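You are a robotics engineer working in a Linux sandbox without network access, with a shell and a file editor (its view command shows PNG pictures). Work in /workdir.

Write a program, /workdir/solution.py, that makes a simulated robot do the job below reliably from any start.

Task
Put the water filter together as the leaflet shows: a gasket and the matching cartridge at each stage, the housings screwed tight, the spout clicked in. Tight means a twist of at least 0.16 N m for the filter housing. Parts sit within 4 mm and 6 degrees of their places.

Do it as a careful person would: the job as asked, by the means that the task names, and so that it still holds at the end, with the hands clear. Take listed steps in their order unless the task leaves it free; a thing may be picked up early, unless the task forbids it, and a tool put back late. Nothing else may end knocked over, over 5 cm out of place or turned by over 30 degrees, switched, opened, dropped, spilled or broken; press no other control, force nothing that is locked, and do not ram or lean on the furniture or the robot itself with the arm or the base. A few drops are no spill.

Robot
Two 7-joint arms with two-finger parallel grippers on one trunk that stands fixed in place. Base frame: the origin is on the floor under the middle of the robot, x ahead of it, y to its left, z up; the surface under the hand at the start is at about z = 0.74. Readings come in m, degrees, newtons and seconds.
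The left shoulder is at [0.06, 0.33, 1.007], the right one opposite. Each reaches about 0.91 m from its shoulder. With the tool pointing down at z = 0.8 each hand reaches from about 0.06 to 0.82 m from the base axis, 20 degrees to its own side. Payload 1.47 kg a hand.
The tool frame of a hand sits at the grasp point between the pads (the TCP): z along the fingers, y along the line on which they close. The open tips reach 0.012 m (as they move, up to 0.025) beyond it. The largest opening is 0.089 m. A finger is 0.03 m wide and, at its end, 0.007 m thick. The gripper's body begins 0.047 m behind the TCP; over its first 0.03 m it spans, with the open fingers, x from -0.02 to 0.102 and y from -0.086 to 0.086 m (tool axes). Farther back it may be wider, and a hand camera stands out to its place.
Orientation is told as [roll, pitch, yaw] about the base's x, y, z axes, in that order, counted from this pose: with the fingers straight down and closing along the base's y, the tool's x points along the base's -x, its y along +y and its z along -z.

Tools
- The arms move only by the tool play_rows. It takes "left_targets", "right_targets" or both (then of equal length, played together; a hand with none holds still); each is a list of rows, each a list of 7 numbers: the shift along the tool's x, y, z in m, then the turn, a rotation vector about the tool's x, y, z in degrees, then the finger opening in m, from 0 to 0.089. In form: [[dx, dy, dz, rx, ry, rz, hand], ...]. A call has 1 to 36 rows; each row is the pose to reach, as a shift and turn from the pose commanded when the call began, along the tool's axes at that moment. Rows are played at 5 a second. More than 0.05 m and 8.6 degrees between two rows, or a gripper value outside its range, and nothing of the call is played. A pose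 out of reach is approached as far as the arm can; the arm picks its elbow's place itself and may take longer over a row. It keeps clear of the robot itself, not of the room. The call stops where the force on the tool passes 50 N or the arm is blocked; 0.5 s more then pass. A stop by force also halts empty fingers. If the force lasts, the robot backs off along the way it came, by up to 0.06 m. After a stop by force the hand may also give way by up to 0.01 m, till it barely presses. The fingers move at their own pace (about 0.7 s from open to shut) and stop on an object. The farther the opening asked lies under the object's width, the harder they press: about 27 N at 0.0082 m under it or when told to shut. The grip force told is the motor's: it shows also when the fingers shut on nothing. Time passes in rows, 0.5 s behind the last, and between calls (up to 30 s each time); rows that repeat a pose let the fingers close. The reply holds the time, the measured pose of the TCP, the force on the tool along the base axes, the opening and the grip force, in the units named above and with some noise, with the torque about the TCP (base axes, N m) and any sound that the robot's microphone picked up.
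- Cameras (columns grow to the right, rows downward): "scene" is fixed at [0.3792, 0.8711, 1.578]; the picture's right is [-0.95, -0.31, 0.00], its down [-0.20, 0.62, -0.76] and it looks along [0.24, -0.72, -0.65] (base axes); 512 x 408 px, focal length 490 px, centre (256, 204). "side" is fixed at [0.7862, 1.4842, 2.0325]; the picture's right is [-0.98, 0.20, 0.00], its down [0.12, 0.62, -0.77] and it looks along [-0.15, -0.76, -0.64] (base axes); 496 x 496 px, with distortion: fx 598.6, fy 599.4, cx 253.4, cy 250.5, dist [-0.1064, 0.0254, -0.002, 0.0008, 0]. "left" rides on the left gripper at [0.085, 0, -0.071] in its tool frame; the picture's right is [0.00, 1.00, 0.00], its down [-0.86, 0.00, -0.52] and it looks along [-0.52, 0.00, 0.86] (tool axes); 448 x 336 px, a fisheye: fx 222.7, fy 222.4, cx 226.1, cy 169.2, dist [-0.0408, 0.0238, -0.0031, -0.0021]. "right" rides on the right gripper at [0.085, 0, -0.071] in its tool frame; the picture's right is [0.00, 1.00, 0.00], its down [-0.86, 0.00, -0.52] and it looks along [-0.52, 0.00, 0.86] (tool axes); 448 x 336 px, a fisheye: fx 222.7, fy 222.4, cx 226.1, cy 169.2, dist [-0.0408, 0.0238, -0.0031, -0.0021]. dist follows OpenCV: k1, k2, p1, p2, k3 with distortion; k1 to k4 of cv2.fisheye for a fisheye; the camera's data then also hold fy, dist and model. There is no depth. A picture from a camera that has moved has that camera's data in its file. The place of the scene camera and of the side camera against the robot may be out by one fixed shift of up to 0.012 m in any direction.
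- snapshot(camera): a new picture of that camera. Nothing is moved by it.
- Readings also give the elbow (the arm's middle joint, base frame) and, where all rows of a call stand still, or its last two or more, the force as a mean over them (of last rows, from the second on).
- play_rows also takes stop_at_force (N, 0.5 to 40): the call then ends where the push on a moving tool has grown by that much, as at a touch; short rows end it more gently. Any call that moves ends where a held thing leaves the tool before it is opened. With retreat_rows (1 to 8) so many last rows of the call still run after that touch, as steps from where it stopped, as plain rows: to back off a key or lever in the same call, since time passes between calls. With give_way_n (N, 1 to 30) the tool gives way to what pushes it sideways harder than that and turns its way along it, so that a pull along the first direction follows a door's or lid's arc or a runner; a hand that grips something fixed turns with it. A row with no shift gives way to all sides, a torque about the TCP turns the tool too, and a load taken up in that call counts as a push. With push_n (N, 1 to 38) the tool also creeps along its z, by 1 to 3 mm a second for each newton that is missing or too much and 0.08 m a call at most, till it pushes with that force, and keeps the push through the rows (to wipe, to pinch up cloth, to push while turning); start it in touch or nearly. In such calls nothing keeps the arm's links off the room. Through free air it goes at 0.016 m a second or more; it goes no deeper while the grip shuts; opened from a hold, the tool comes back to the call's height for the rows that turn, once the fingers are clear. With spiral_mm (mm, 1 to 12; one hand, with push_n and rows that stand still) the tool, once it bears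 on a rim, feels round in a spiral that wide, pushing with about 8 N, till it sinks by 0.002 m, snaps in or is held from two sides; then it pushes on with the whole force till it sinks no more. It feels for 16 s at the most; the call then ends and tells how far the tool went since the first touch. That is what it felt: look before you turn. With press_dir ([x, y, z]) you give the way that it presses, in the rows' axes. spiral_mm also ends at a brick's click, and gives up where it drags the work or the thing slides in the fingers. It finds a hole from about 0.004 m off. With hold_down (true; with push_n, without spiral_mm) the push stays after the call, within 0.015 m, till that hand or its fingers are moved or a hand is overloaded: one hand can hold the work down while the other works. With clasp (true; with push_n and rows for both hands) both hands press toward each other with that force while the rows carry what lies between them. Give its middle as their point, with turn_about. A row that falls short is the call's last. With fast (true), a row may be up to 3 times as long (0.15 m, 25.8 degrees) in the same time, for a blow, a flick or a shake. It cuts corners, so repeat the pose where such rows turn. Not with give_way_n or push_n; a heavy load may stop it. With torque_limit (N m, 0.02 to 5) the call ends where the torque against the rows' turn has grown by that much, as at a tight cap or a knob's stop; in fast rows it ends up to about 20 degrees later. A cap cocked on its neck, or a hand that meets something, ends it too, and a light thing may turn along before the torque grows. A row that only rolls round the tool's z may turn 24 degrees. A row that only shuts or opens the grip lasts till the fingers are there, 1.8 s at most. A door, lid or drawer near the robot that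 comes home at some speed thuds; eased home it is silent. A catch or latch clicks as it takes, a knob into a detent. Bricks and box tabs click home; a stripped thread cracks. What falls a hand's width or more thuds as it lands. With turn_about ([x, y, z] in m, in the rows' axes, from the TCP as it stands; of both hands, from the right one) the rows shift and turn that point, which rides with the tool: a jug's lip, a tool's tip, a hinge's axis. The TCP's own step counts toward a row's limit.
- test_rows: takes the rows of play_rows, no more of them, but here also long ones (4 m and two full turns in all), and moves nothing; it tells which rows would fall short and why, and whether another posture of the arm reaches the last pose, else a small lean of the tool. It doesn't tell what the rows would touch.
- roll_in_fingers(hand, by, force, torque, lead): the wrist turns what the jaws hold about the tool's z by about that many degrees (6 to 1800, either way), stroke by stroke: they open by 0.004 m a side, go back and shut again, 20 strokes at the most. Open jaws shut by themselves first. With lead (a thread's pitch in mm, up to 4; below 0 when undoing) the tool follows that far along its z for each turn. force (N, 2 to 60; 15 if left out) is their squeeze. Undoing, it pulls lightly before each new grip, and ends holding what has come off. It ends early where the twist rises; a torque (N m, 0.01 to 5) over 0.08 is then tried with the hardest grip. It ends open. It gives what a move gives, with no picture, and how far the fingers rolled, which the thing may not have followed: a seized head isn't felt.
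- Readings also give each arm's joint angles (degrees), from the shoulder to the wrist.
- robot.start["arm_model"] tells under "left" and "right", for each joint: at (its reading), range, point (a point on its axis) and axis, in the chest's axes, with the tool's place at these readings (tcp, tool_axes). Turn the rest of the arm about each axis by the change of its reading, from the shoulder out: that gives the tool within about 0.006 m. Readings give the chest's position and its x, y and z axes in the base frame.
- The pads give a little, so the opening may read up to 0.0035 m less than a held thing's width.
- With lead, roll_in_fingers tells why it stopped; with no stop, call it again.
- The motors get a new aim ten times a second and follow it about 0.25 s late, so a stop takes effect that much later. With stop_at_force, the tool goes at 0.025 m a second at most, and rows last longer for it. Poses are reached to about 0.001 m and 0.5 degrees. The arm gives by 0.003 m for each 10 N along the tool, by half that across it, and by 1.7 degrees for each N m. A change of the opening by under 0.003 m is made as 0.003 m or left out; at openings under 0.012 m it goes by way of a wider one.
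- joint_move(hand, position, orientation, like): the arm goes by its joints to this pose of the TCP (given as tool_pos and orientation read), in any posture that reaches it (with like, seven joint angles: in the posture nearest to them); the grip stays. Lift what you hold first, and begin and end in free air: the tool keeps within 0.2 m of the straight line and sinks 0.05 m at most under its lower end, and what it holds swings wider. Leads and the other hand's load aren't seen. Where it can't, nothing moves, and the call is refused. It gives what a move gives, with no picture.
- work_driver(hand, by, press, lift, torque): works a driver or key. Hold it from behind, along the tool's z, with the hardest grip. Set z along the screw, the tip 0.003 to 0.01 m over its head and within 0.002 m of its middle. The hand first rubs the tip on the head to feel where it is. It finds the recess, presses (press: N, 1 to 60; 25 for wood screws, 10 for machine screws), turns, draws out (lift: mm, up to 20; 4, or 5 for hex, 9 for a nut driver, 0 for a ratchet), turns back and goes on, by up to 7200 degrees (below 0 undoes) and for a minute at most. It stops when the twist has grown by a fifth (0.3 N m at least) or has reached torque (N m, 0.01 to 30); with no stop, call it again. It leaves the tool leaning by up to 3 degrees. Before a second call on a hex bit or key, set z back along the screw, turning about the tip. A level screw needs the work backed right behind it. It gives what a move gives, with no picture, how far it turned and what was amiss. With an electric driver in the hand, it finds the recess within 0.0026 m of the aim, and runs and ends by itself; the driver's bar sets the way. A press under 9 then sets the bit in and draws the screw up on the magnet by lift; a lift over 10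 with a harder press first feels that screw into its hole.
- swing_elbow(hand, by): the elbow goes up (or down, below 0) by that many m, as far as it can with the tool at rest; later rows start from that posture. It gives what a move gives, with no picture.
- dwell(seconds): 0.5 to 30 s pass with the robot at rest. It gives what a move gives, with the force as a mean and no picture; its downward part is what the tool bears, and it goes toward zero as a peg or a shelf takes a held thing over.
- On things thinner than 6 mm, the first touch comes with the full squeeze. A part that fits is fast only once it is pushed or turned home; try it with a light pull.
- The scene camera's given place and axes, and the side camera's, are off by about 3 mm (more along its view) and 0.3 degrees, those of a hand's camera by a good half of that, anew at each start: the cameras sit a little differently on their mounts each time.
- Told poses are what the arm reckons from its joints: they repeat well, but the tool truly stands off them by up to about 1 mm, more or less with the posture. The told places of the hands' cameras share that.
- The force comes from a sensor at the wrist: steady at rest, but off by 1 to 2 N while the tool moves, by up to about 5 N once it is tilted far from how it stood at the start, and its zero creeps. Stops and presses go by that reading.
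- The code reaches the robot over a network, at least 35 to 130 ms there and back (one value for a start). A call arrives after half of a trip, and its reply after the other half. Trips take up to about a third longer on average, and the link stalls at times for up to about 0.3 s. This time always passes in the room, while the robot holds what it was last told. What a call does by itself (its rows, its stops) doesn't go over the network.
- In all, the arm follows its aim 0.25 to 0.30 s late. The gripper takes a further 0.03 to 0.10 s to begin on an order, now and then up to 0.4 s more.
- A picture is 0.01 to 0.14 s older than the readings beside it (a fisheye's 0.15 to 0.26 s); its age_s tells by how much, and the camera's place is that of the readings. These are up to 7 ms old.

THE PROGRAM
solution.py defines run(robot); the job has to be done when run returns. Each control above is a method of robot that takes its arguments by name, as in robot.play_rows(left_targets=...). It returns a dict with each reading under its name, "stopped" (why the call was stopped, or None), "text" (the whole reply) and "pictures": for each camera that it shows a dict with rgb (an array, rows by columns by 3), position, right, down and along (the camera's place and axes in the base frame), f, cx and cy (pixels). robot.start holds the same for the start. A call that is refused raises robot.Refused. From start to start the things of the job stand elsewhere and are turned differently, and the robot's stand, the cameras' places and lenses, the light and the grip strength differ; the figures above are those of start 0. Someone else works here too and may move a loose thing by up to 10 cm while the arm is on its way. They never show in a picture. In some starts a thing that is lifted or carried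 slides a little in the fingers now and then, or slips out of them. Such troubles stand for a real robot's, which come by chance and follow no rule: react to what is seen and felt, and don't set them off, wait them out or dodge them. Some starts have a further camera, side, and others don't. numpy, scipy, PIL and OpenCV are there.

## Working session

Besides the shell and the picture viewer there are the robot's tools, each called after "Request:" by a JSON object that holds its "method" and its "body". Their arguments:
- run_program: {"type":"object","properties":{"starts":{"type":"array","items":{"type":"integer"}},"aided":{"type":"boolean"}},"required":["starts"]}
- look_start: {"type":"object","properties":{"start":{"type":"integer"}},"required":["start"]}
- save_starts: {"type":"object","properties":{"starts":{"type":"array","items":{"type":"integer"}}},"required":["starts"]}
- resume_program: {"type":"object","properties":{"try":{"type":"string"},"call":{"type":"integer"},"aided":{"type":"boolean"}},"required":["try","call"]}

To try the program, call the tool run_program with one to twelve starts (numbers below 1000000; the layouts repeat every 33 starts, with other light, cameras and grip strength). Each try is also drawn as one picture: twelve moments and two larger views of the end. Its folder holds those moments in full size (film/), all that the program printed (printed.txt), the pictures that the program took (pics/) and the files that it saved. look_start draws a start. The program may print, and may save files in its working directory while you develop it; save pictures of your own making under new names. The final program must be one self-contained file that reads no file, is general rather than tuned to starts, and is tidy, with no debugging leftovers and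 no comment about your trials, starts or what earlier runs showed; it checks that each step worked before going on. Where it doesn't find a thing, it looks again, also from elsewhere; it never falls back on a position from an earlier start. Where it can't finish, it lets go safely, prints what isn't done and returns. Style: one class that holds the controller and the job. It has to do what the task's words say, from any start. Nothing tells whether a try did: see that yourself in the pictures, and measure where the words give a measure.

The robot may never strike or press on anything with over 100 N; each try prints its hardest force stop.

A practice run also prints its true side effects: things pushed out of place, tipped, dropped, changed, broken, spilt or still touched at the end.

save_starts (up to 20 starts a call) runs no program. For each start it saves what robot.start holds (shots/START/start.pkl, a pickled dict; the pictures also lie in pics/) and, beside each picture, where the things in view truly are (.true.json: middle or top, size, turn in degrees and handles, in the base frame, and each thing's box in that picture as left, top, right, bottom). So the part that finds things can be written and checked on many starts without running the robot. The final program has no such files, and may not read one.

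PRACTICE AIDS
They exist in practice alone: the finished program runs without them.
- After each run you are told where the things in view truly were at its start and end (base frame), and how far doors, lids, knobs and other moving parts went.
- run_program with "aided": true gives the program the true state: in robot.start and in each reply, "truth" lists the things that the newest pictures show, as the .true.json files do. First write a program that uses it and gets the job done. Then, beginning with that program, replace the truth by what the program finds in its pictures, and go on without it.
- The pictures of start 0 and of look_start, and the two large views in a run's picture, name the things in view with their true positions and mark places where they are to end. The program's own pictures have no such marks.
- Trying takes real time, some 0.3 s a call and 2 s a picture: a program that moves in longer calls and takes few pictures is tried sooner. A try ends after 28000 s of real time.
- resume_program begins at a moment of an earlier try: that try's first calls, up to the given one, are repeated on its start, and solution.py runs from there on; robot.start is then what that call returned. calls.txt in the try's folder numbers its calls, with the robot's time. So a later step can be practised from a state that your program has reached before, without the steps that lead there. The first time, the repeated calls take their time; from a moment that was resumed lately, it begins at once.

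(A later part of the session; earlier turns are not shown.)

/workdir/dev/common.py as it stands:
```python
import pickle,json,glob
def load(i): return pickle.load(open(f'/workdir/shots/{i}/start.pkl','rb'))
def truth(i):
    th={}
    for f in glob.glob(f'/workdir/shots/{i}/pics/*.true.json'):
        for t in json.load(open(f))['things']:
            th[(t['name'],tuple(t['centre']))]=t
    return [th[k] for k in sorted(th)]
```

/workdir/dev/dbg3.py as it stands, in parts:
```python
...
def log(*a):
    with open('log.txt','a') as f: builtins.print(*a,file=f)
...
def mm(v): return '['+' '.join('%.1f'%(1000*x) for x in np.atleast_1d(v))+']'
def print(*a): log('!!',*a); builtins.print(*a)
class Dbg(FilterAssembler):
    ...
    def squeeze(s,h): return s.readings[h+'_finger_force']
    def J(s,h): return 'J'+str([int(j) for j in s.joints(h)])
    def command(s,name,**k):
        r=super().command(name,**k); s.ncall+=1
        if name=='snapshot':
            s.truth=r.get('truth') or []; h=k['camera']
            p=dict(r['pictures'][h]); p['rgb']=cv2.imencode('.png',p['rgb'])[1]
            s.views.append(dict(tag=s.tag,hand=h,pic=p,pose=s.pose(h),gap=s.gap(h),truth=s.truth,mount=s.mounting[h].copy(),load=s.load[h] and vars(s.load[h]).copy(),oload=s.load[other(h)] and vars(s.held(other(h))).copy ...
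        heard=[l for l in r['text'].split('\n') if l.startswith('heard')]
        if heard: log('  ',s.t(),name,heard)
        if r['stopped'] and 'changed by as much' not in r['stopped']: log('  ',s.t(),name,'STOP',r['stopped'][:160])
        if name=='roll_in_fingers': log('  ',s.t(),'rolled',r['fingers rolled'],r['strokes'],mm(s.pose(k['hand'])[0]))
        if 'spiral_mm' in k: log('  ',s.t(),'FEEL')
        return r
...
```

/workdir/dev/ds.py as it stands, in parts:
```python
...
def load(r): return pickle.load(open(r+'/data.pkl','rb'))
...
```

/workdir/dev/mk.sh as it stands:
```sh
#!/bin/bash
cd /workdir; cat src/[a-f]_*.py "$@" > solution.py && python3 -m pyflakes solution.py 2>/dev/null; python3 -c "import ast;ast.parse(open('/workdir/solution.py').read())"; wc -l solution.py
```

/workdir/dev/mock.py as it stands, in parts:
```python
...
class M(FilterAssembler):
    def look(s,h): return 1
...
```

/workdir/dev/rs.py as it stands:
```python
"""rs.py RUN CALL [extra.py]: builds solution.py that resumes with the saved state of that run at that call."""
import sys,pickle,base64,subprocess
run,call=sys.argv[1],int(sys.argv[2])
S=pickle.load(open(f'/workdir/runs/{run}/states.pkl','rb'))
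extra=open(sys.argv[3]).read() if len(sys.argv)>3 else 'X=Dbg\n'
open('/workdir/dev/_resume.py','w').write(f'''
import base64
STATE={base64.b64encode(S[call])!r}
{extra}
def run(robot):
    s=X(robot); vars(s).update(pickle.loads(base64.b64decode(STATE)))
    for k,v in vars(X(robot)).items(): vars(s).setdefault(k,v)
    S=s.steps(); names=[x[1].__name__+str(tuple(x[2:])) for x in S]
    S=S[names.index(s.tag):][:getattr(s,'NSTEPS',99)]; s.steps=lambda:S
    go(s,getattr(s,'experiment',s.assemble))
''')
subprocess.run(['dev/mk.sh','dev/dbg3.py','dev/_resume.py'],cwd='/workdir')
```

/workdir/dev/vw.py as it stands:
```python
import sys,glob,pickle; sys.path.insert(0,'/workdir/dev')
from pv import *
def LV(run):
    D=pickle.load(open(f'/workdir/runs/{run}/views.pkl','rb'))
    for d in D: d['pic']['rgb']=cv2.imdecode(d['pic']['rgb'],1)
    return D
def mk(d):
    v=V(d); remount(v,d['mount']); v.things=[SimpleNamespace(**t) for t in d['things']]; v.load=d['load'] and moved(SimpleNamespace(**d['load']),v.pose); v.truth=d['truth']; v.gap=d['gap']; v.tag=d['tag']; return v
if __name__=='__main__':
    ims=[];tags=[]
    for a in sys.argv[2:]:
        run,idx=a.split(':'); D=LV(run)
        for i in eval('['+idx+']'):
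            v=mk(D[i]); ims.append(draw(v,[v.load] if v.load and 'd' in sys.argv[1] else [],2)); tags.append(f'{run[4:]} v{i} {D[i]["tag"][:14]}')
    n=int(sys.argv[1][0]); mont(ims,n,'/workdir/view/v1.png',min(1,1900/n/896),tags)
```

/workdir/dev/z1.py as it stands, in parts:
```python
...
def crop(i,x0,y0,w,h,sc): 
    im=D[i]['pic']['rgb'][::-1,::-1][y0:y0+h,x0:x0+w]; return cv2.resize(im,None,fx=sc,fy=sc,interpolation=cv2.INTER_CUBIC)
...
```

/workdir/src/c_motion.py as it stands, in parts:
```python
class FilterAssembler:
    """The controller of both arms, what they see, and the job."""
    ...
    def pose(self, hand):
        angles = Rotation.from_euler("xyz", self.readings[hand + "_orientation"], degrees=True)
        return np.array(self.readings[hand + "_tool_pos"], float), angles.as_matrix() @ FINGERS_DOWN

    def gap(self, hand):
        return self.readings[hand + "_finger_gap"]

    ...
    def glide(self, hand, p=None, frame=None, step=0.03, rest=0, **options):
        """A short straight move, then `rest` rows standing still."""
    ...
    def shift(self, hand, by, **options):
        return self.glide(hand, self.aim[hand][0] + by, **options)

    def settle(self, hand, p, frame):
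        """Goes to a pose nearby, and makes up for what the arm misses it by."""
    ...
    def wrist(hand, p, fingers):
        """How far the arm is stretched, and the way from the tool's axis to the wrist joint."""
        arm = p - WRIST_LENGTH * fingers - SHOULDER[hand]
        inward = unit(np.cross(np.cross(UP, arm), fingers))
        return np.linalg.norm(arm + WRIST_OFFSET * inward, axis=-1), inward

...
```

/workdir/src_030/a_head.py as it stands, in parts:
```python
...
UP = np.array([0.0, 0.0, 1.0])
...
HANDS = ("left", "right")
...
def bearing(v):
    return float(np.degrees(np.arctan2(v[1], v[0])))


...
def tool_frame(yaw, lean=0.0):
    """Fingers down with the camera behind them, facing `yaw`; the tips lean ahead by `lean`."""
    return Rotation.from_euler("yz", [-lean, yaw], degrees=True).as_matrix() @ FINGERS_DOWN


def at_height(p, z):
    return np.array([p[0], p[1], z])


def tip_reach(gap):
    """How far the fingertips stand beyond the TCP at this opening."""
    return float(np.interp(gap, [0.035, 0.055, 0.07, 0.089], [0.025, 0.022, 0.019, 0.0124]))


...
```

View /workdir/view/v1.png

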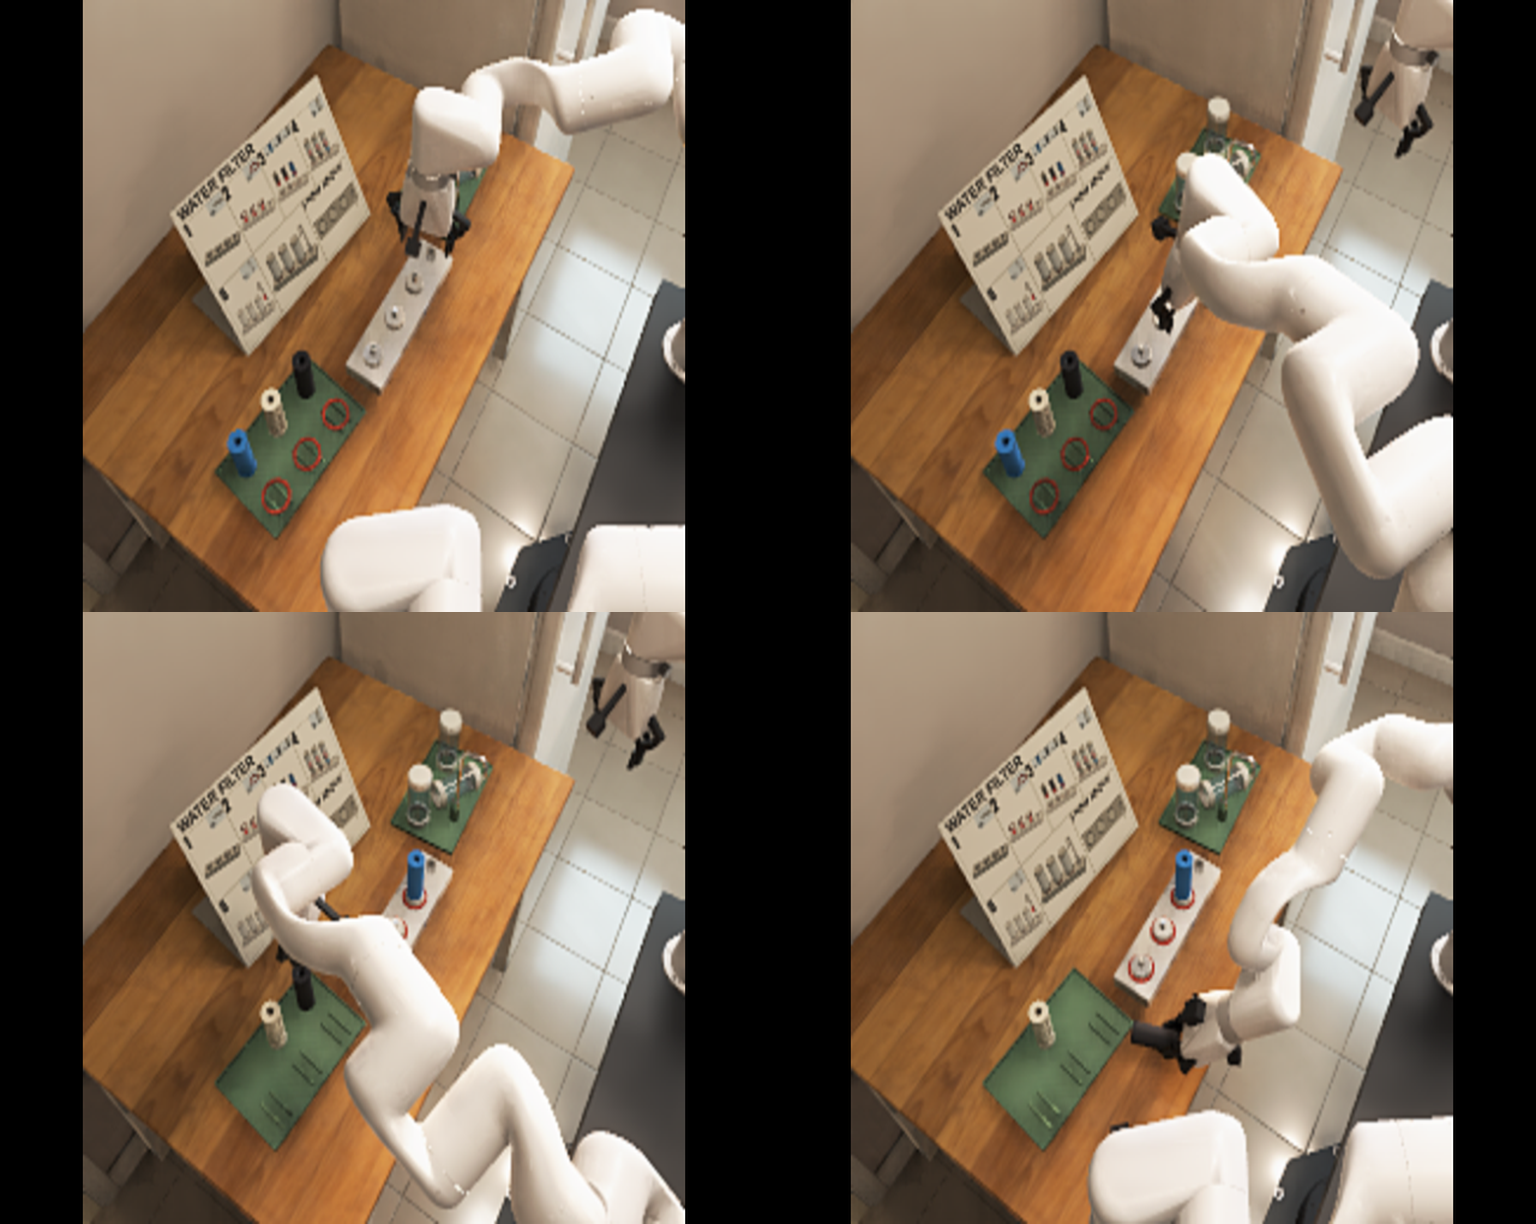

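```bash
cd /workdir; cat > dev/fk.py <<'E'
import pickle,numpy as np
from scipy.spatial.transform import Rotation as R
np.set_printoptions(precision=3,suppress=True)
s=pickle.load(open('/workdir/shots/32/start.pkl','rb'))
def fk(h,J):
    m=s['arm_model'][h]; P=np.array(m['point'])+[0,0,1.007]; A=np.array(m['axis']); t=np.array(m['tcp'])+[0,0,1.007]; T=np.array(m['tool_axes']).T
    for i in range(7):
        r=R.from_rotvec(A[i]*(J[i]-m['at'][i]),degrees=True).as_matrix(); c=P[i].copy()
        P[i+1:]=(P[i+1:]-c)@r.T+c; A[i+1:]=A[i+1:]@r.T; t=r@(t-c)+c; T=r@T
    return P,A,t,T
if __name__=='__main__':
    P,A,t,T=fk('right',[-13.2, 27.5, -16.9, 87.2, 39.5, 70.6, 76.2]); print(P,A,t,T,sep='\n')
    import sys; sys.path.insert(0,'/workdir'); import solution as S
    f=T[:,2]; _,inw=S.FilterAssembler.wrist('right',t,f); print(inw,t-0.247*f+0.076*inw,np.cross(inw,f))
E
python3 dev/fk.py; python3 -c "
from PIL import Image
a=Image.open('shots/32/pics/000_scene.png').convert('RGB'); print(a.size)
import glob; print(glob.glob('shots/32/pics/*.png'))
b=Image.open('shots/32/pics/000_side.png').convert('RGB'); r=Image.open('shots/32/pics/000_right.png').convert('RGB')
c=Image.new('RGB',(2000,1000)); c.paste(b.resize((992,992)),(0,0)); c.paste(r.resize((896,672)),(1000,0)); c.save('view/v1.png')"
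```

```text
[[ 0.06  -0.33   1.007]
 [ 0.06  -0.33   1.007]
 [ 0.192 -0.361  1.267]
 [ 0.232 -0.386  1.244]
 [ 0.531 -0.557  1.178]
 [ 0.531 -0.557  1.178]
 [ 0.611 -0.566  1.084]]
[[ 0.     0.     1.   ]
 [ 0.228  0.974  0.   ]
 [ 0.45  -0.105  0.887]
 [ 0.47   0.873 -0.134]
 [ 0.781 -0.482 -0.398]
 [ 0.624  0.621  0.474]
 [ 0.241  0.423 -0.873]]
[ 0.647 -0.503  0.954]
[[-0.429 -0.87   0.241]
 [-0.761  0.492  0.423]
 [-0.487 -0.002 -0.873]]
[-0.9  0.5 -0. ] [ 0.5 -0.6  1.2] [-0.4 -0.8 -0.5]
(512, 408)
['shots/32/pics/000_scene.png', 'shots/32/pics/000_left.png', 'shots/32/pics/000_right.png', 'shots/32/pics/000_side.png']
```

View /workdir/view/v1.png

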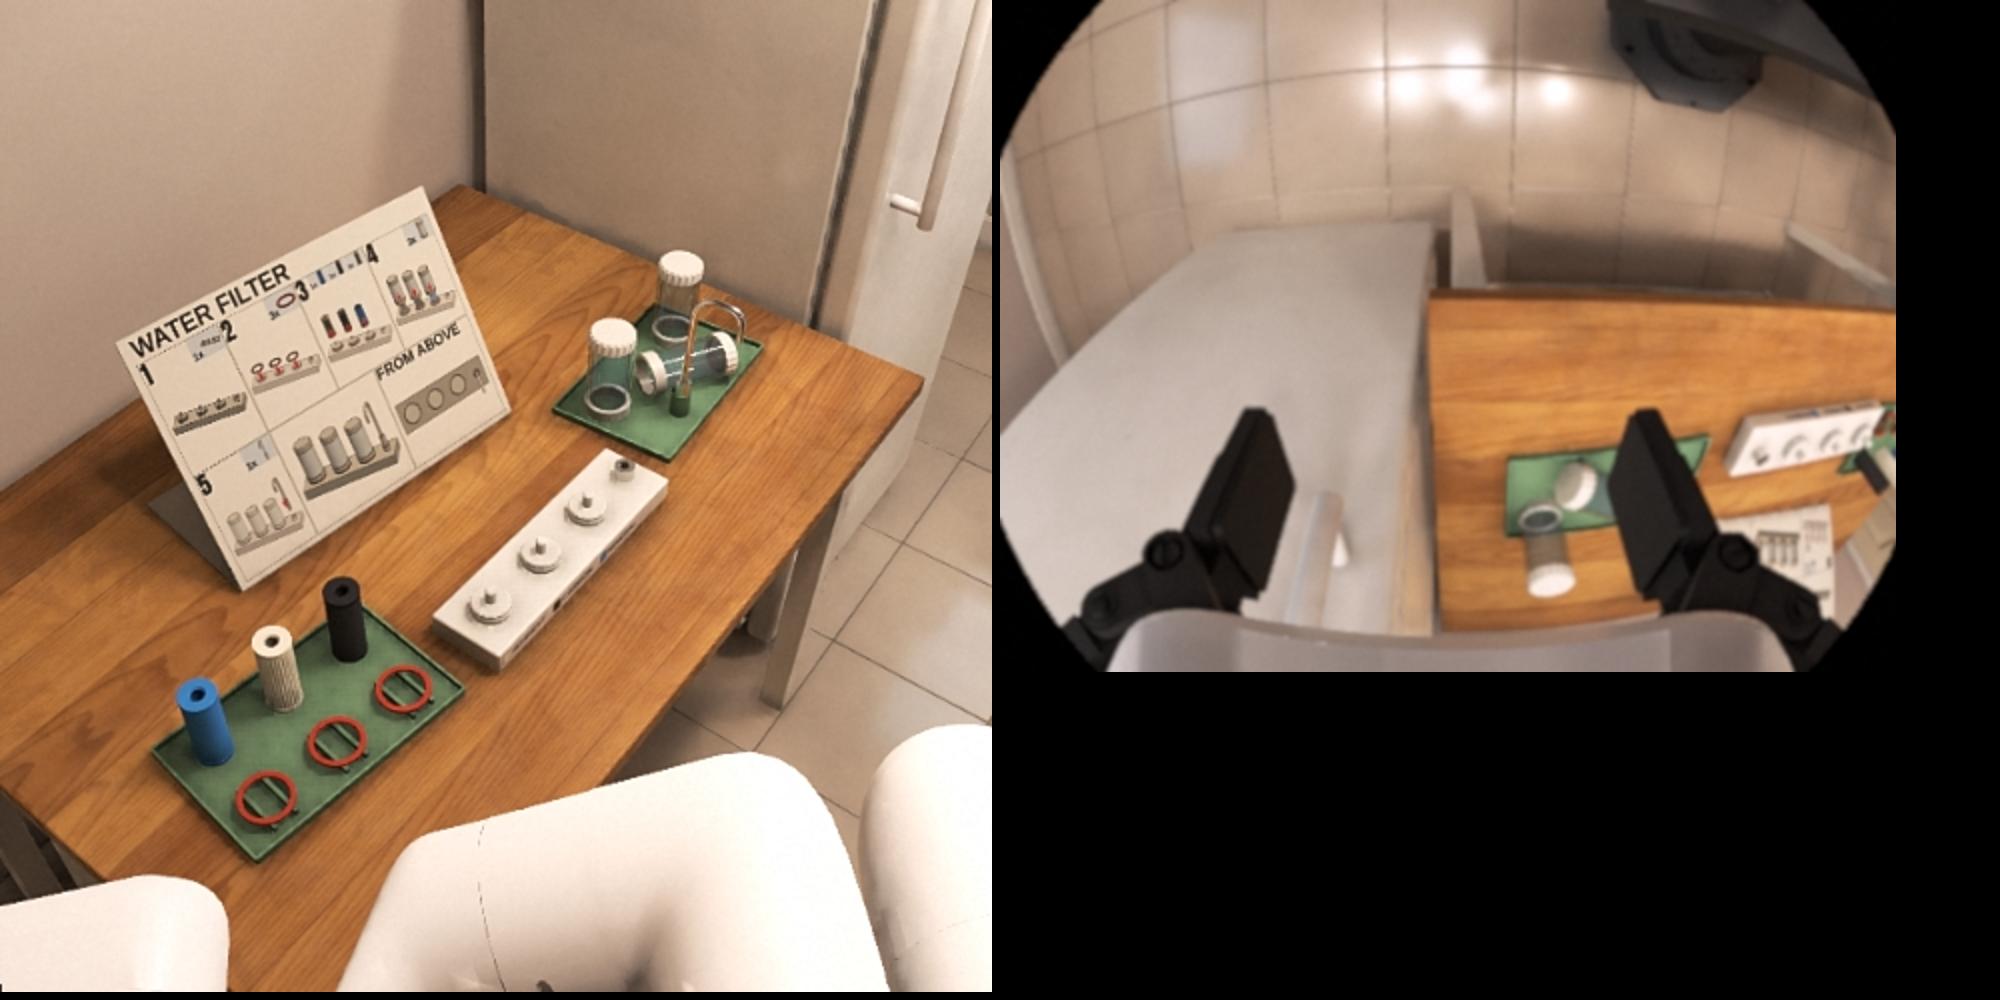

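```bash
cd /workdir; python3 - <<'E'
from PIL import Image
import os
ks=[k for k in range(33) if os.path.exists(f'shots/{k}/pics/000_side.png')]; print(ks)
c=Image.new('RGB',(1920,1280))
for i,k in enumerate((32,0,ks[3])):
    a=Image.open(f'shots/{k}/pics/000_scene.png').convert('RGB').crop((352,0,512,160)).resize((640,640),Image.LANCZOS)
    b=Image.open(f'shots/{k}/pics/000_side.png').convert('RGB').crop((336,60,496,220)).resize((640,640),Image.LANCZOS)
    c.paste(a,(640*i,0)); c.paste(b,(640*i,640))
c.save('view/v1.png')
E
```

```text
[0, 1, 2, 3, 4, 5, 6, 7, 8, 9, 10, 11, 12, 13, 14, 15, 16, 17, 18, 19, 20, 21, 22, 23, 24, 25, 26, 27, 28, 29, 30, 31, 32]
```

View /workdir/view/v1.png

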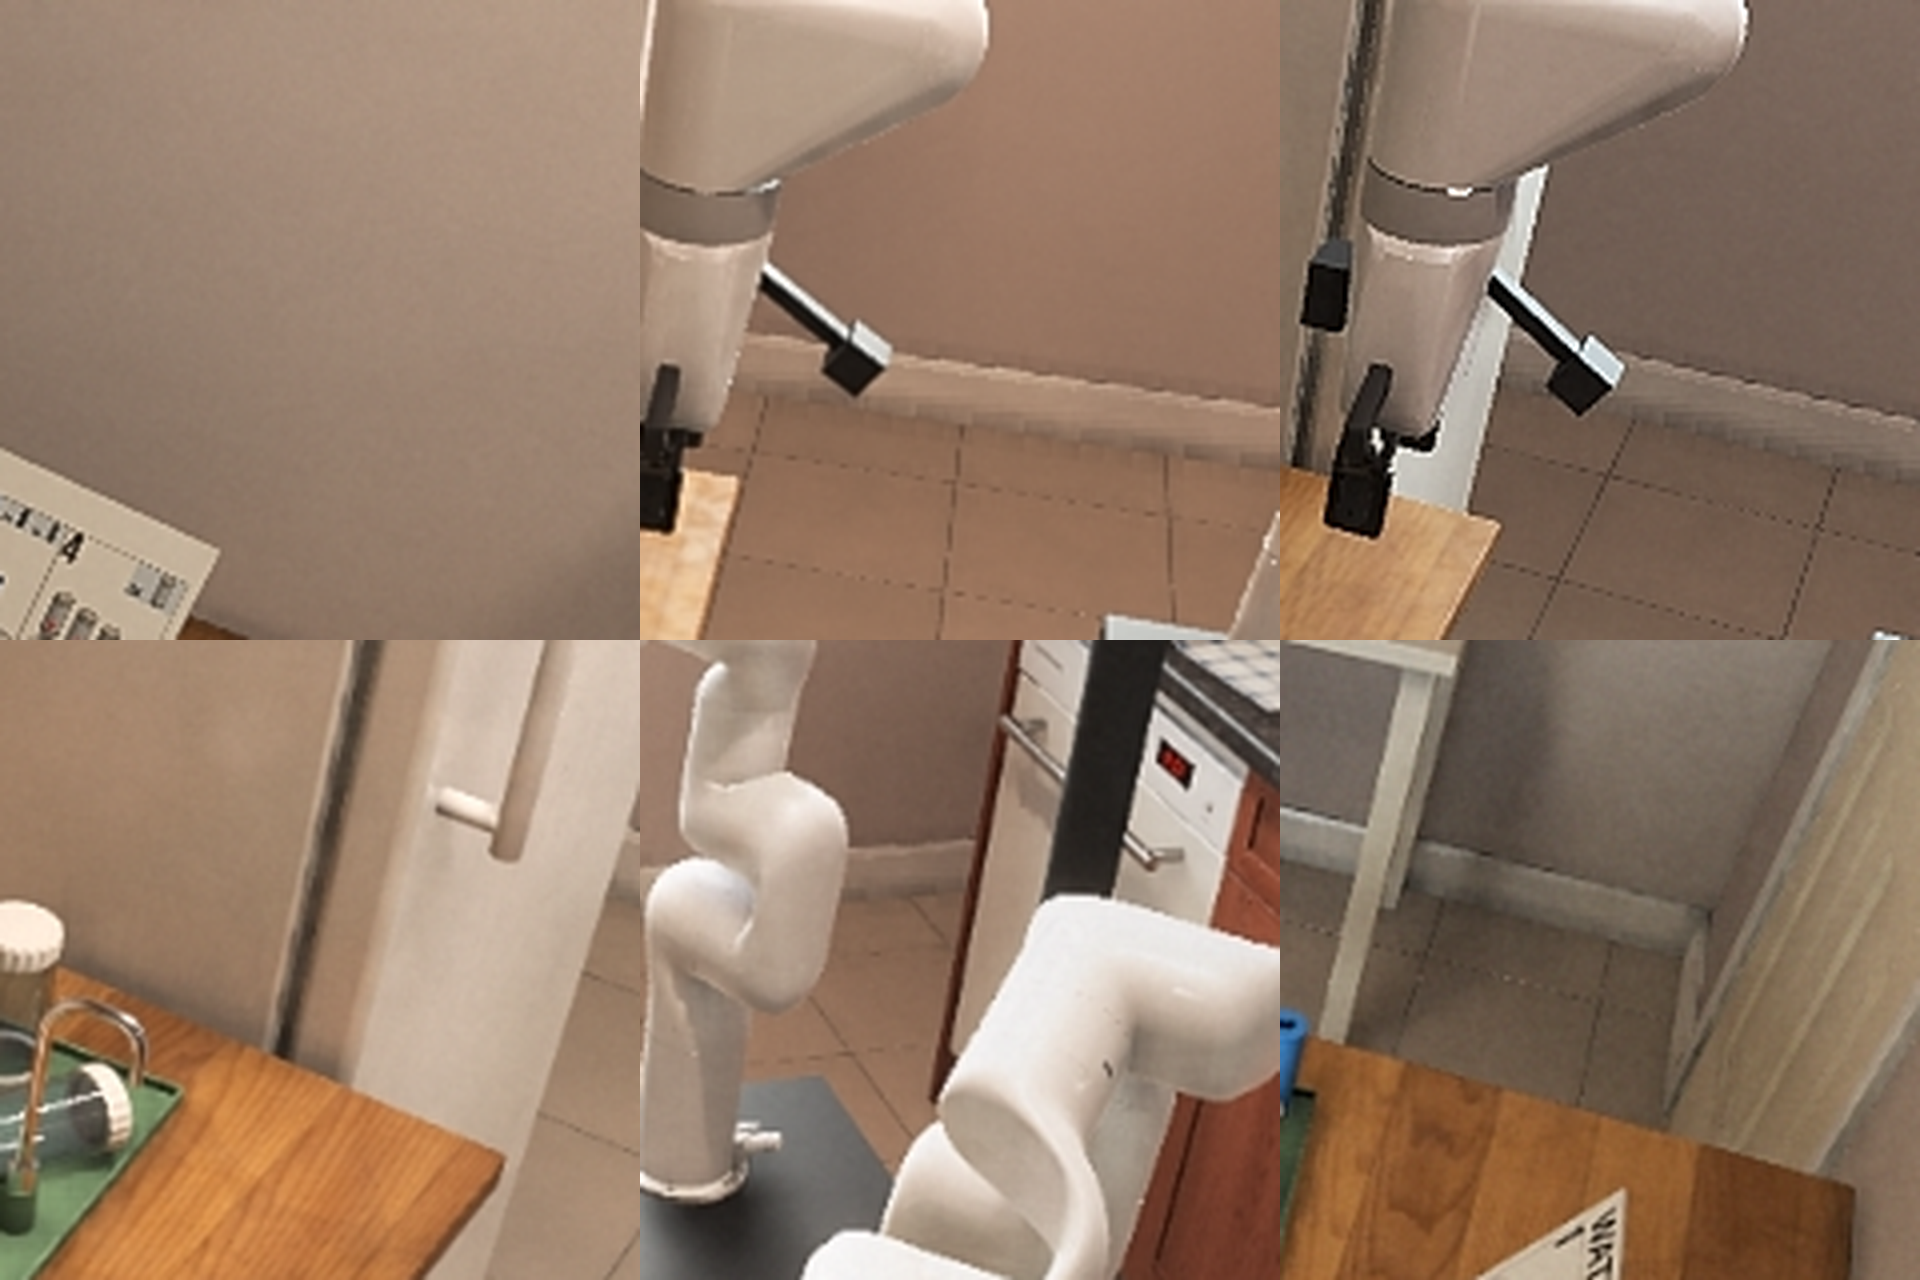

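```bash
cd /workdir; python3 - <<'E'
import pickle,numpy as np,cv2
np.set_printoptions(precision=3,suppress=True)
s=pickle.load(open('shots/32/start.pkl','rb'))
def ray(c,px):
    p=s['pictures'][c]; K=np.array([[p['f'],0,p['cx']],[0,p.get('fy',p['f']),p['cy']],[0,0,1.]])
    px=np.array([[px]],float)
    if p.get('model')=='fisheye': n=cv2.fisheye.undistortPoints(px,K,np.array(p['dist']))[0,0]
    else: n=cv2.undistortPoints(px,K,np.array(p.get('dist',[0,0,0,0,0.])))[0,0]
    d=n[0]*np.array(p['right'])+n[1]*np.array(p['down'])+np.array(p['along']); return np.array(p['position']),d/np.linalg.norm(d)
def tri(*rs):
    A=sum(np.eye(3)-np.outer(d,d) for o,d in rs); b=sum((np.eye(3)-np.outer(d,d))@o for o,d in rs); x=np.linalg.solve(A,b)
    return x,[np.linalg.norm(np.cross(x-o,d)) for o,d in rs]
print({c:p.get('model') for c,p in s['pictures'].items()})
print('handle end',tri(ray('side',(462.5,114)),ray('right',(162.5,246.5))))
print('standoff base',tri(ray('side',(445.5,100.5)),ray('right',(170,280))))
print('table corner',tri(ray('side',(461.5,188.5)),ray('right',(214.5,148))))
o,d=ray('right',(216,112)); print('door foot',o+d*(0.06-o[2])/d[2])
for px in ((424.5,171),(439,98)):
    o,d=ray('side',px)
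    for y in (-0.64,-0.657): print('door edge',y,o+d*(y-o[1])/d[1])
for px in ((212,147),(208,250),(198,310)):
    o,d=ray('right',px)
    for x in (0.5,0.52,0.54): print('door edge r',px,o+d*(x-o[0])/d[0])
E
```

```text
{'scene': None, 'right': 'fisheye', 'left': 'fisheye', 'side': 'radial'}
handle end (array([ 0.523, -0.702,  0.903]), [np.float64(0.00015786970566897073), np.float64(0.0001578697056688216)])
standoff base (array([ 0.575, -0.695,  0.93 ]), [np.float64(0.0021540124073479343), np.float64(0.002154012407347628)])
table corner (array([ 0.449, -0.629,  0.734]), [np.float64(0.004130192906048803), np.float64(0.0041301929060486445)])
door foot [ 0.574 -0.657  0.06 ]
door edge -0.64 [ 0.566 -0.64   0.734]
door edge -0.657 [ 0.572 -0.657  0.721]
door edge -0.64 [ 0.575 -0.64   0.961]
door edge -0.657 [ 0.58  -0.657  0.95 ]
door edge r (212, 147) [ 0.5   -0.642  0.613]
door edge r (212, 147) [ 0.52  -0.645  0.571]
door edge r (212, 147) [ 0.54  -0.648  0.529]
door edge r (208, 250) [ 0.5   -0.631  0.923]
door edge r (208, 250) [ 0.52  -0.633  0.908]
door edge r (208, 250) [ 0.54  -0.635  0.892]
door edge r (198, 310) [ 0.5   -0.637  1.012]
door edge r (198, 310) [ 0.52  -0.64   1.004]
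door edge r (198, 310) [ 0.54  -0.642  0.996]
```

```bash
cd /workdir; python3 - <<'E'
import re
p='dev/dbg3.py'; s=open(p).read()
s=s.replace("heard=[l for l in r['text'].split('\\n') if l.startswith('heard')]","heard=[l for l in r['text'].split('\\n') if l.startswith('heard') or 'leant' in l or 'touch' in l and 'stopped' not in l]")
open(p,'w').write(s)
E
cat > dev/x3.py <<'E'
class X(Dbg):
    def z(s,tag):
        h='right'; log(tag,'tcp',mm(s.pose(h)[0]),'aim',mm(s.aim[h][0]),'gap',s.gap(h),s.squeeze(h),'F',s.readings[h+'_wrist_force'],'tips',mm(s.pose(h)[0][2]-tip_reach(s.gap(h))), 'tilt',s.pose(h)[1][:,2]*57.3)
    def experiment(s):
        h='right'; s.aim={k:s.pose(k) for k in HANDS}; s.opening[h]=0.063
        fr=tool_frame(bearing(-s.pose(h)[1][:,0])); ring=np.array([0.503,-0.118,0.742]); bare=ring+[0,0.09,0]
        for g in (0.063,0.055,0.045,0.033):
            s.opening[h]=g; s.glide(h,at_height(bare,0.785),fr,rest=3); s.glide(h,at_height(bare,0.775),fr,rest=2)
            s.shift(h,-0.02*UP,step=0.002,stop_at_force=3); s.z('touch %.3f'%g); s.shift(h,0.02*UP)
        s.opening[h]=0.063; s.glide(h,at_height(ring,0.8),fr,rest=3); s.settle(h,at_height(ring,0.775),fr)
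        s.shift(h,-0.02*UP,step=0.002,stop_at_force=3); s.z('touch ring'); s.look(h)
        z0=s.pose(h)[0][2]-tip_reach(0.063)
        for g in (0.056,0.05,0.042,0.032):
            s.opening[h]=g; s.glide(h,at_height(ring,z0+tip_reach(g)),fr,rest=2); s.z('shut %.3f'%g); s.look(h)
        s.shift(h,0.03*UP,step=0.01,rest=2); s.z('lift'); s.look(h)
        for k in range(2):
            s.shift(h,np.array([0,0.15,0.05]),step=0.032); s.shift(h,-np.array([0,0.15,0.05]),step=0.032); s.z('shake')
        s.look(h)
E
python3 dev/rs.py 031_start178 59 dev/x3.py
```

```text
1626 solution.py
```

Request:
{"method": "resume_program", "body": {"try": "031_start178", "call": 97, "aided": true}}

```text
start 178: the program ran to its end; ended at 177 s after 38 calls; force stops 0; side effects: purifier seal2 is still touched; picture: runs/033_start178/film.png
truly, at the start (base frame, m): rubber gasket middle [0.663, 0.404, 0.755], turned -90.0 degrees; sediment cartridge middle [0.734, 0.283, 0.791], turned -45.0 degrees; rubber gasket middle [0.663, 0.316, 0.755], turned -90.0 degrees; carbon cartridge middle [0.747, 0.228, 0.791], turned -90.0 degrees; rubber gasket middle [0.663, 0.228, 0.755], turned -90.0 degrees; mineral cartridge middle [0.747, 0.404, 0.791], turned -90.0 degrees; filter housing middle [0.726, -0.231, 0.773], turned -173.0 degrees; filter housing middle [0.737, -0.33, 0.804], turned -91.0 degrees; filter housing middle [0.692, -0.432, 0.773], turned 175.0 degrees; gooseneck spout middle [0.628, -0.284, 0.837], turned -91.0 degrees
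truly, at the end (base frame, m): rubber gasket middle [0.663, 0.404, 0.755], turned -90.0 degrees; sediment cartridge middle [0.734, 0.283, 0.791], turned -45.0 degrees; rubber gasket middle [0.663, 0.316, 0.755], turned -90.0 degrees; carbon cartridge middle [0.747, 0.228, 0.791], turned -90.0 degrees; rubber gasket middle [0.503, -0.119, 0.771], turned 71.0 degrees; mineral cartridge middle [0.747, 0.404, 0.791], turned -90.0 degrees; filter housing middle [0.726, -0.231, 0.773], turned -173.0 degrees; filter housing middle [0.737, -0.33, 0.804], turned -91.0 degrees; filter housing middle [0.692, -0.432, 0.773], turned 175.0 degrees; gooseneck spout middle [0.628, -0.284, 0.837], turned -91.0 degrees; filter base middle [0.645, -0.012, 0.772], turned -90.0 degrees; parts tray middle [0.707, -0.33, 0.759], turned -91.0 degrees
```

```bash
cd /workdir; cat runs/033_start178/log.txt | cut -c1-300; python3 dev/vw.py 3 033_start178:0,1,2,4,5,6
```

```text
touch 0.063 tcp [503.6 -28.0 760.4] aim [503.6 -28.0 760.4] gap 0.0628 0.0 F [-0.1, -0.4, 0.7] tips [740.0] tilt [ -0.2   0.1 -57.3]
touch 0.055 tcp [502.9 -28.1 762.0] aim [502.9 -28.1 762.0] gap 0.0548 0.0 F [0.2, -0.2, 0.6] tips [740.0] tilt [ -0.2   0.1 -57.3]
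touch 0.045 tcp [503.0 -27.7 763.4] aim [503.0 -27.7 763.4] gap 0.0452 0.3 F [-0.2, -0.5, 0.7] tips [739.9] tilt [  0.2  -0.1 -57.3]
touch 0.033 tcp [502.5 -28.1 764.6] aim [502.5 -28.1 764.6] gap 0.0328 0.0 F [-0.2, -0.2, 0.8] tips [739.6] tilt [ -0.2   0.1 -57.3]
touch ring tcp [503.7 -117.9 760.4] aim [503.7 -117.9 760.4] gap 0.0628 0.4 F [0.5, -0.1, 1.0] tips [740.0] tilt [  0.1   0.2 -57.3]
shut 0.056 tcp [502.9 -117.6 761.8] aim [503.0 -118.0 761.8] gap 0.0564 1.0 F [0.6, -0.5, 1.6] tips [740.1] tilt [  0.1   0.2 -57.3]
shut 0.050 tcp [502.7 -117.6 763.1] aim [503.0 -118.0 762.8] gap 0.0488 0.9 F [0.6, 0.2, 0.5] tips [740.2] tilt [  0.1   0.2 -57.3]
shut 0.042 tcp [502.4 -117.7 764.1] aim [503.0 -118.0 764.0] gap 0.0408 0.9 F [-0.3, 0.0, 1.4] tips [740.0] tilt [  0.4  -0.  -57.3]
shut 0.032 tcp [502.2 -117.7 765.3] aim [503.0 -118.0 765.0] gap 0.0324 2.8 F [0.4, -0.2, 0.8] tips [740.3] tilt [  0.4  -0.  -57.3]
lift tcp [502.4 -117.7 795.1] aim [503.0 -118.0 795.0] gap 0.0324 3.2 F [0.5, -0.5, 0.1] tips [770.1] tilt [  0.4  -0.  -57.3]
shake tcp [502.1 -117.5 795.0] aim [503.0 -118.0 795.0] gap 0.0324 3.0 F [0.2, -0.3, 0.1] tips [770.0] tilt [  0.4   0.1 -57.3]
shake tcp [502.3 -118.1 794.8] aim [503.0 -118.0 795.0] gap 0.0324 2.6 F [0.1, -0.6, -0.1] tips [769.8] tilt [  0.4   0.1 -57.3]
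176/97 real 48
```

View /workdir/view/v1.png

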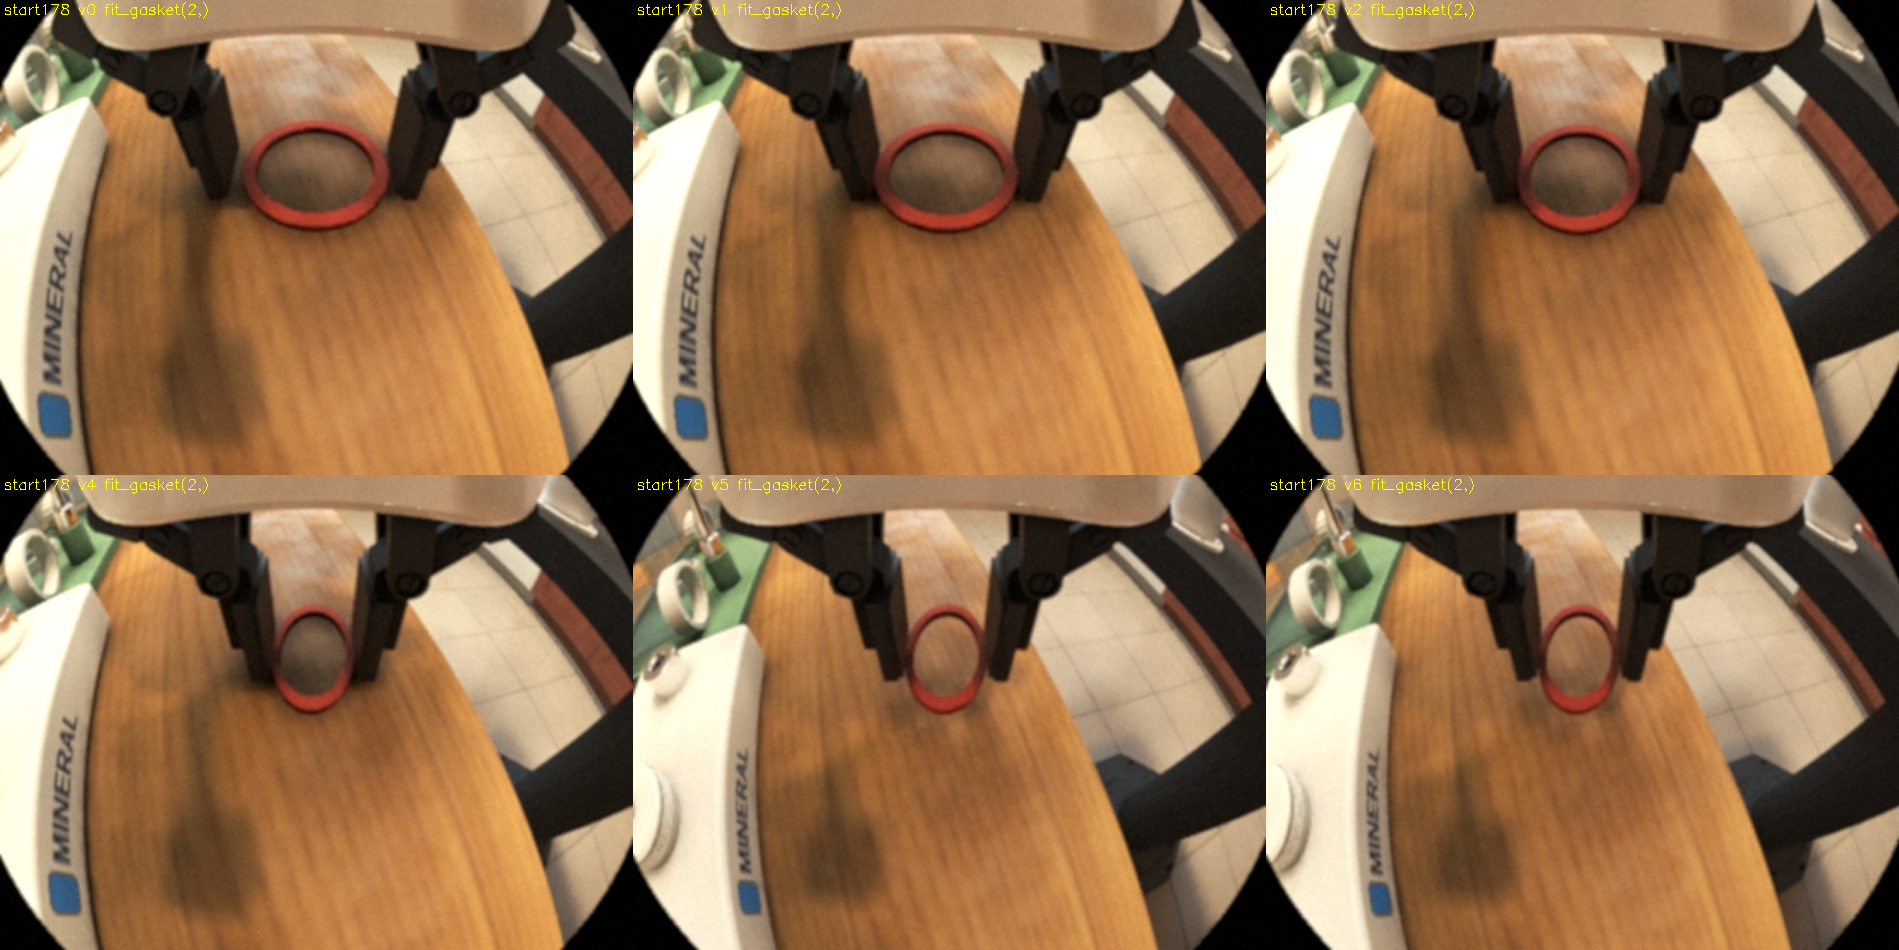

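```bash
cd /workdir; cp -r src src_031; cat dev/ed.py; cat dev/mock.py | head -150; grep -n "clearance(" src/*.py
```

```text
def sub(path, old, new, count=1):
    s=open(path).read()
    assert old in s, (path, old[:70])
    open(path,'w').write(s.replace(old,new,count))
def between(path, a, b, new):
    s=open(path).read(); i=s.index(a); j=s.index(b,i) if b else len(s)
    open(path,'w').write(s[:i]+new+s[j:])
A,B,C,D,E,F=['/workdir/src/'+n for n in('a_head.py','b_vision.py','c_motion.py','d_seeing.py','e_handling.py','f_job.py')]
import sys,time,glob; sys.path.insert(0,'/workdir/dev')
import common
exec(''.join(open(f).read() for f in sorted(glob.glob('/workdir/src/[a-f]_*.py'))))
np.set_printoptions(precision=3,suppress=True,linewidth=220)
def wrapped(a): return (a+180)%360-180
class Rob:
    class Refused(Exception): pass
    def __init__(s,st):
        s.start={k:v for k,v in st.items() if k!='pictures'}; s.r=dict(s.start); s.t=0
    def test_rows(s,**k): return {'text':'ok'}
    def play_rows(s,**k):
        h='left' if 'left_targets' in k else 'right'; R=np.array(k[h+'_targets']); assert len(R)<=36
        d=np.diff(np.vstack([np.zeros(7),R]),axis=0); assert np.linalg.norm(d[:,:3],axis=1).max()<0.05
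        rot=Rotation.from_rotvec(np.vstack([np.zeros(3),R[:,3:6]]),degrees=True); assert np.degrees((rot[:-1].inv()*rot[1:]).magnitude()).max()<8.6
        c=s.c; p,F=c.pose(h); tw=c.twist_now(h)
        for row in R:
            q=p+F@row[:3]; G=F@Rotation.from_rotvec(row[3:6],degrees=True).as_matrix(); tw+=wrapped(c.twist(h,q,G)-tw)
        s.set(h,q,G,tw); s.t+=0.2*len(R)+0.8
        g=R[-1,6]; w={v[1]:v[2] for v in OPENINGS.values()}; s.r[h+'_finger_gap']=0.054 if g==0.032 and abs(q[0]-0.645)<0.02 and q[2]<0.825 and c.load[h] and abs(q[1]-c.table_middle)<0.14 else w.get(g,g); s.r[h+'_finger_force']=(3 if g==0.032 else 20)*(g in w)
        return dict(s.r,stopped=None,text='',time_s=s.t,heard='snap')
    def set(s,h,q,G,tw):
        s.r[h+'_tool_pos']=q; s.r[h+'_orientation']=Rotation.from_matrix(G@FINGERS_DOWN).as_euler('xyz',degrees=True); s.r[h+'_joint angles']=[0,0,0,90,0,65,(tw-180)*(1 if h=='left' else -1)]
    def roll_in_fingers(s,**k): s.t+=80; return dict(s.r,stopped='the twist at the wrist rose to the torque asked for',text='',**{'fingers rolled':1080})
class M(FilterAssembler):
    def look(s,h): return 1
    def check_base(s,h): return [1]
    def touch(s,h,level):
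        s.shift(h,(level-s.held(h).foot[2])*UP); return 0.
    def locate(s,p,v): return True
    def inspect_load(s,h): return True
    def load_has_shifted(s,h,v): return False
    def seen_at(s,k,y,v): return s.seat(k,y)
    def sits(s,p,y): return True
    def survey(s): s.cartridges=list(CARTRIDGES)
    def lower(s,h,z,*a,**k):
        kind=s.load[h].kind; return super().lower(h,max(z,TABLE if z<TABLE else HEIGHTS[kind][1]),*a,**k)
    def close_on(s,h,kind,p,F):
        s.out.append('%s%s:%d'%(kind[0],h[0].upper(),angle_between(F[:,2],-UP))); super().close_on(h,kind,p,F)
    def set_down(s,h): s.out.append('RELAY(%d)'%angle_between(s.load[h].axes[:,2],-UP)); super().set_down(h)
    def travel(s,h,p,F,**k):
        ok=super().travel(h,p,F,**k)
        if not ok: s.out.append('x')
        return ok
def world(i,rng):
    T=common.truth(i); out=[]
    for t in T:
        n=t['name']; c=np.array(t['centre'],float); k=next((k for k in SIZE if k in n),None)
        if k=='spout':
            p=new_part(k,at_height(c,0.743)+0.031*heading(t['yaw']+90),turn(UP,t['yaw']+90)@turn([0,-1,0],2)); ax=turn(UP,t['yaw']+90); out+=[p,new_part('tray',p.foot-ax@SPOUT_HOLDER,ax)]
        elif k=='gasket': out.append(new_part(k,at_height(c,RIB_TOP),turn(UP,t['yaw']+90)))
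        elif k and t['tilt']<45: out.append(new_part(k,at_height(c,TRAY_FLOOR)))
        elif k: out.append(('L',k,c))
    G=[p for p in out if getattr(p,'kind','')=='gasket']; m=np.mean([g.foot for g in G],0); out.append(new_part('tray',at_height(m,TABLE)+G[0].axes@[0.038,0,0],G[0].axes))
    P=[p for p in out if not isinstance(p,tuple)]
    for _,k,c in [p for p in out if isinstance(p,tuple)]:
        for _ in range(500):
            ax=turn(UP,rng.uniform(0,360))@turn([0,-1,0],90); p=new_part(k,c-ax[:,2]*0.0605,ax); sp=part_spheres(p)
            if all((distance_to(q,sp[:,:3])-sp[:,3]).min()>(-0.003 if q.kind=='tray' else 0.003) for q in P): break
        P.append(p)
    return P
BY={0:-.012,1:-.012,2:.088,3:.088,4:.088,8:.088,9:.038,11:.038,12:-.062,15:.088,16:.038,17:-.112,18:-.062,19:.038,31:-.112,32:-.062}
if __name__=='__main__':
  for i in eval(sys.argv[1]):
    rng=np.random.default_rng(i+1000*int(sys.argv[2]) if len(sys.argv)>2 else i)
    r=Rob(common.load(i)); c=M(r); r.c=c; c.out=[]; c.loose=world(i,rng); c.table_middle=BY.get(i,-.012); c.base=new_part('base',[.645,c.table_middle,TABLE])
    L=[round(bearing(p.axes[:,2])) for p in c.loose if lean_of(p)>45]
    t=time.process_time()
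    try: c.assemble()
    except RuntimeError as e: c.out.append('FAIL '+str(e))
    print(i,L,'t %d cpu %d'%(r.t,time.process_time()-t),*c.out,flush=True)
src/c_motion.py:141:    def clearance(self, poses, spheres, ignore=None):
src/c_motion.py:213:        ends = [self.clearance(self.leg(hand, stop, stop, 1, 1), bulk)[0] for stop in (route[0], route[-1])]
src/c_motion.py:223:                    or (self.clearance(poses, bulk) < needed).any()):
src/e_handling.py:10:        room = self.clearance([(p + way, frame) for way in ways], gripper_spheres(OPENINGS[kind][0]), ignore).min()
```

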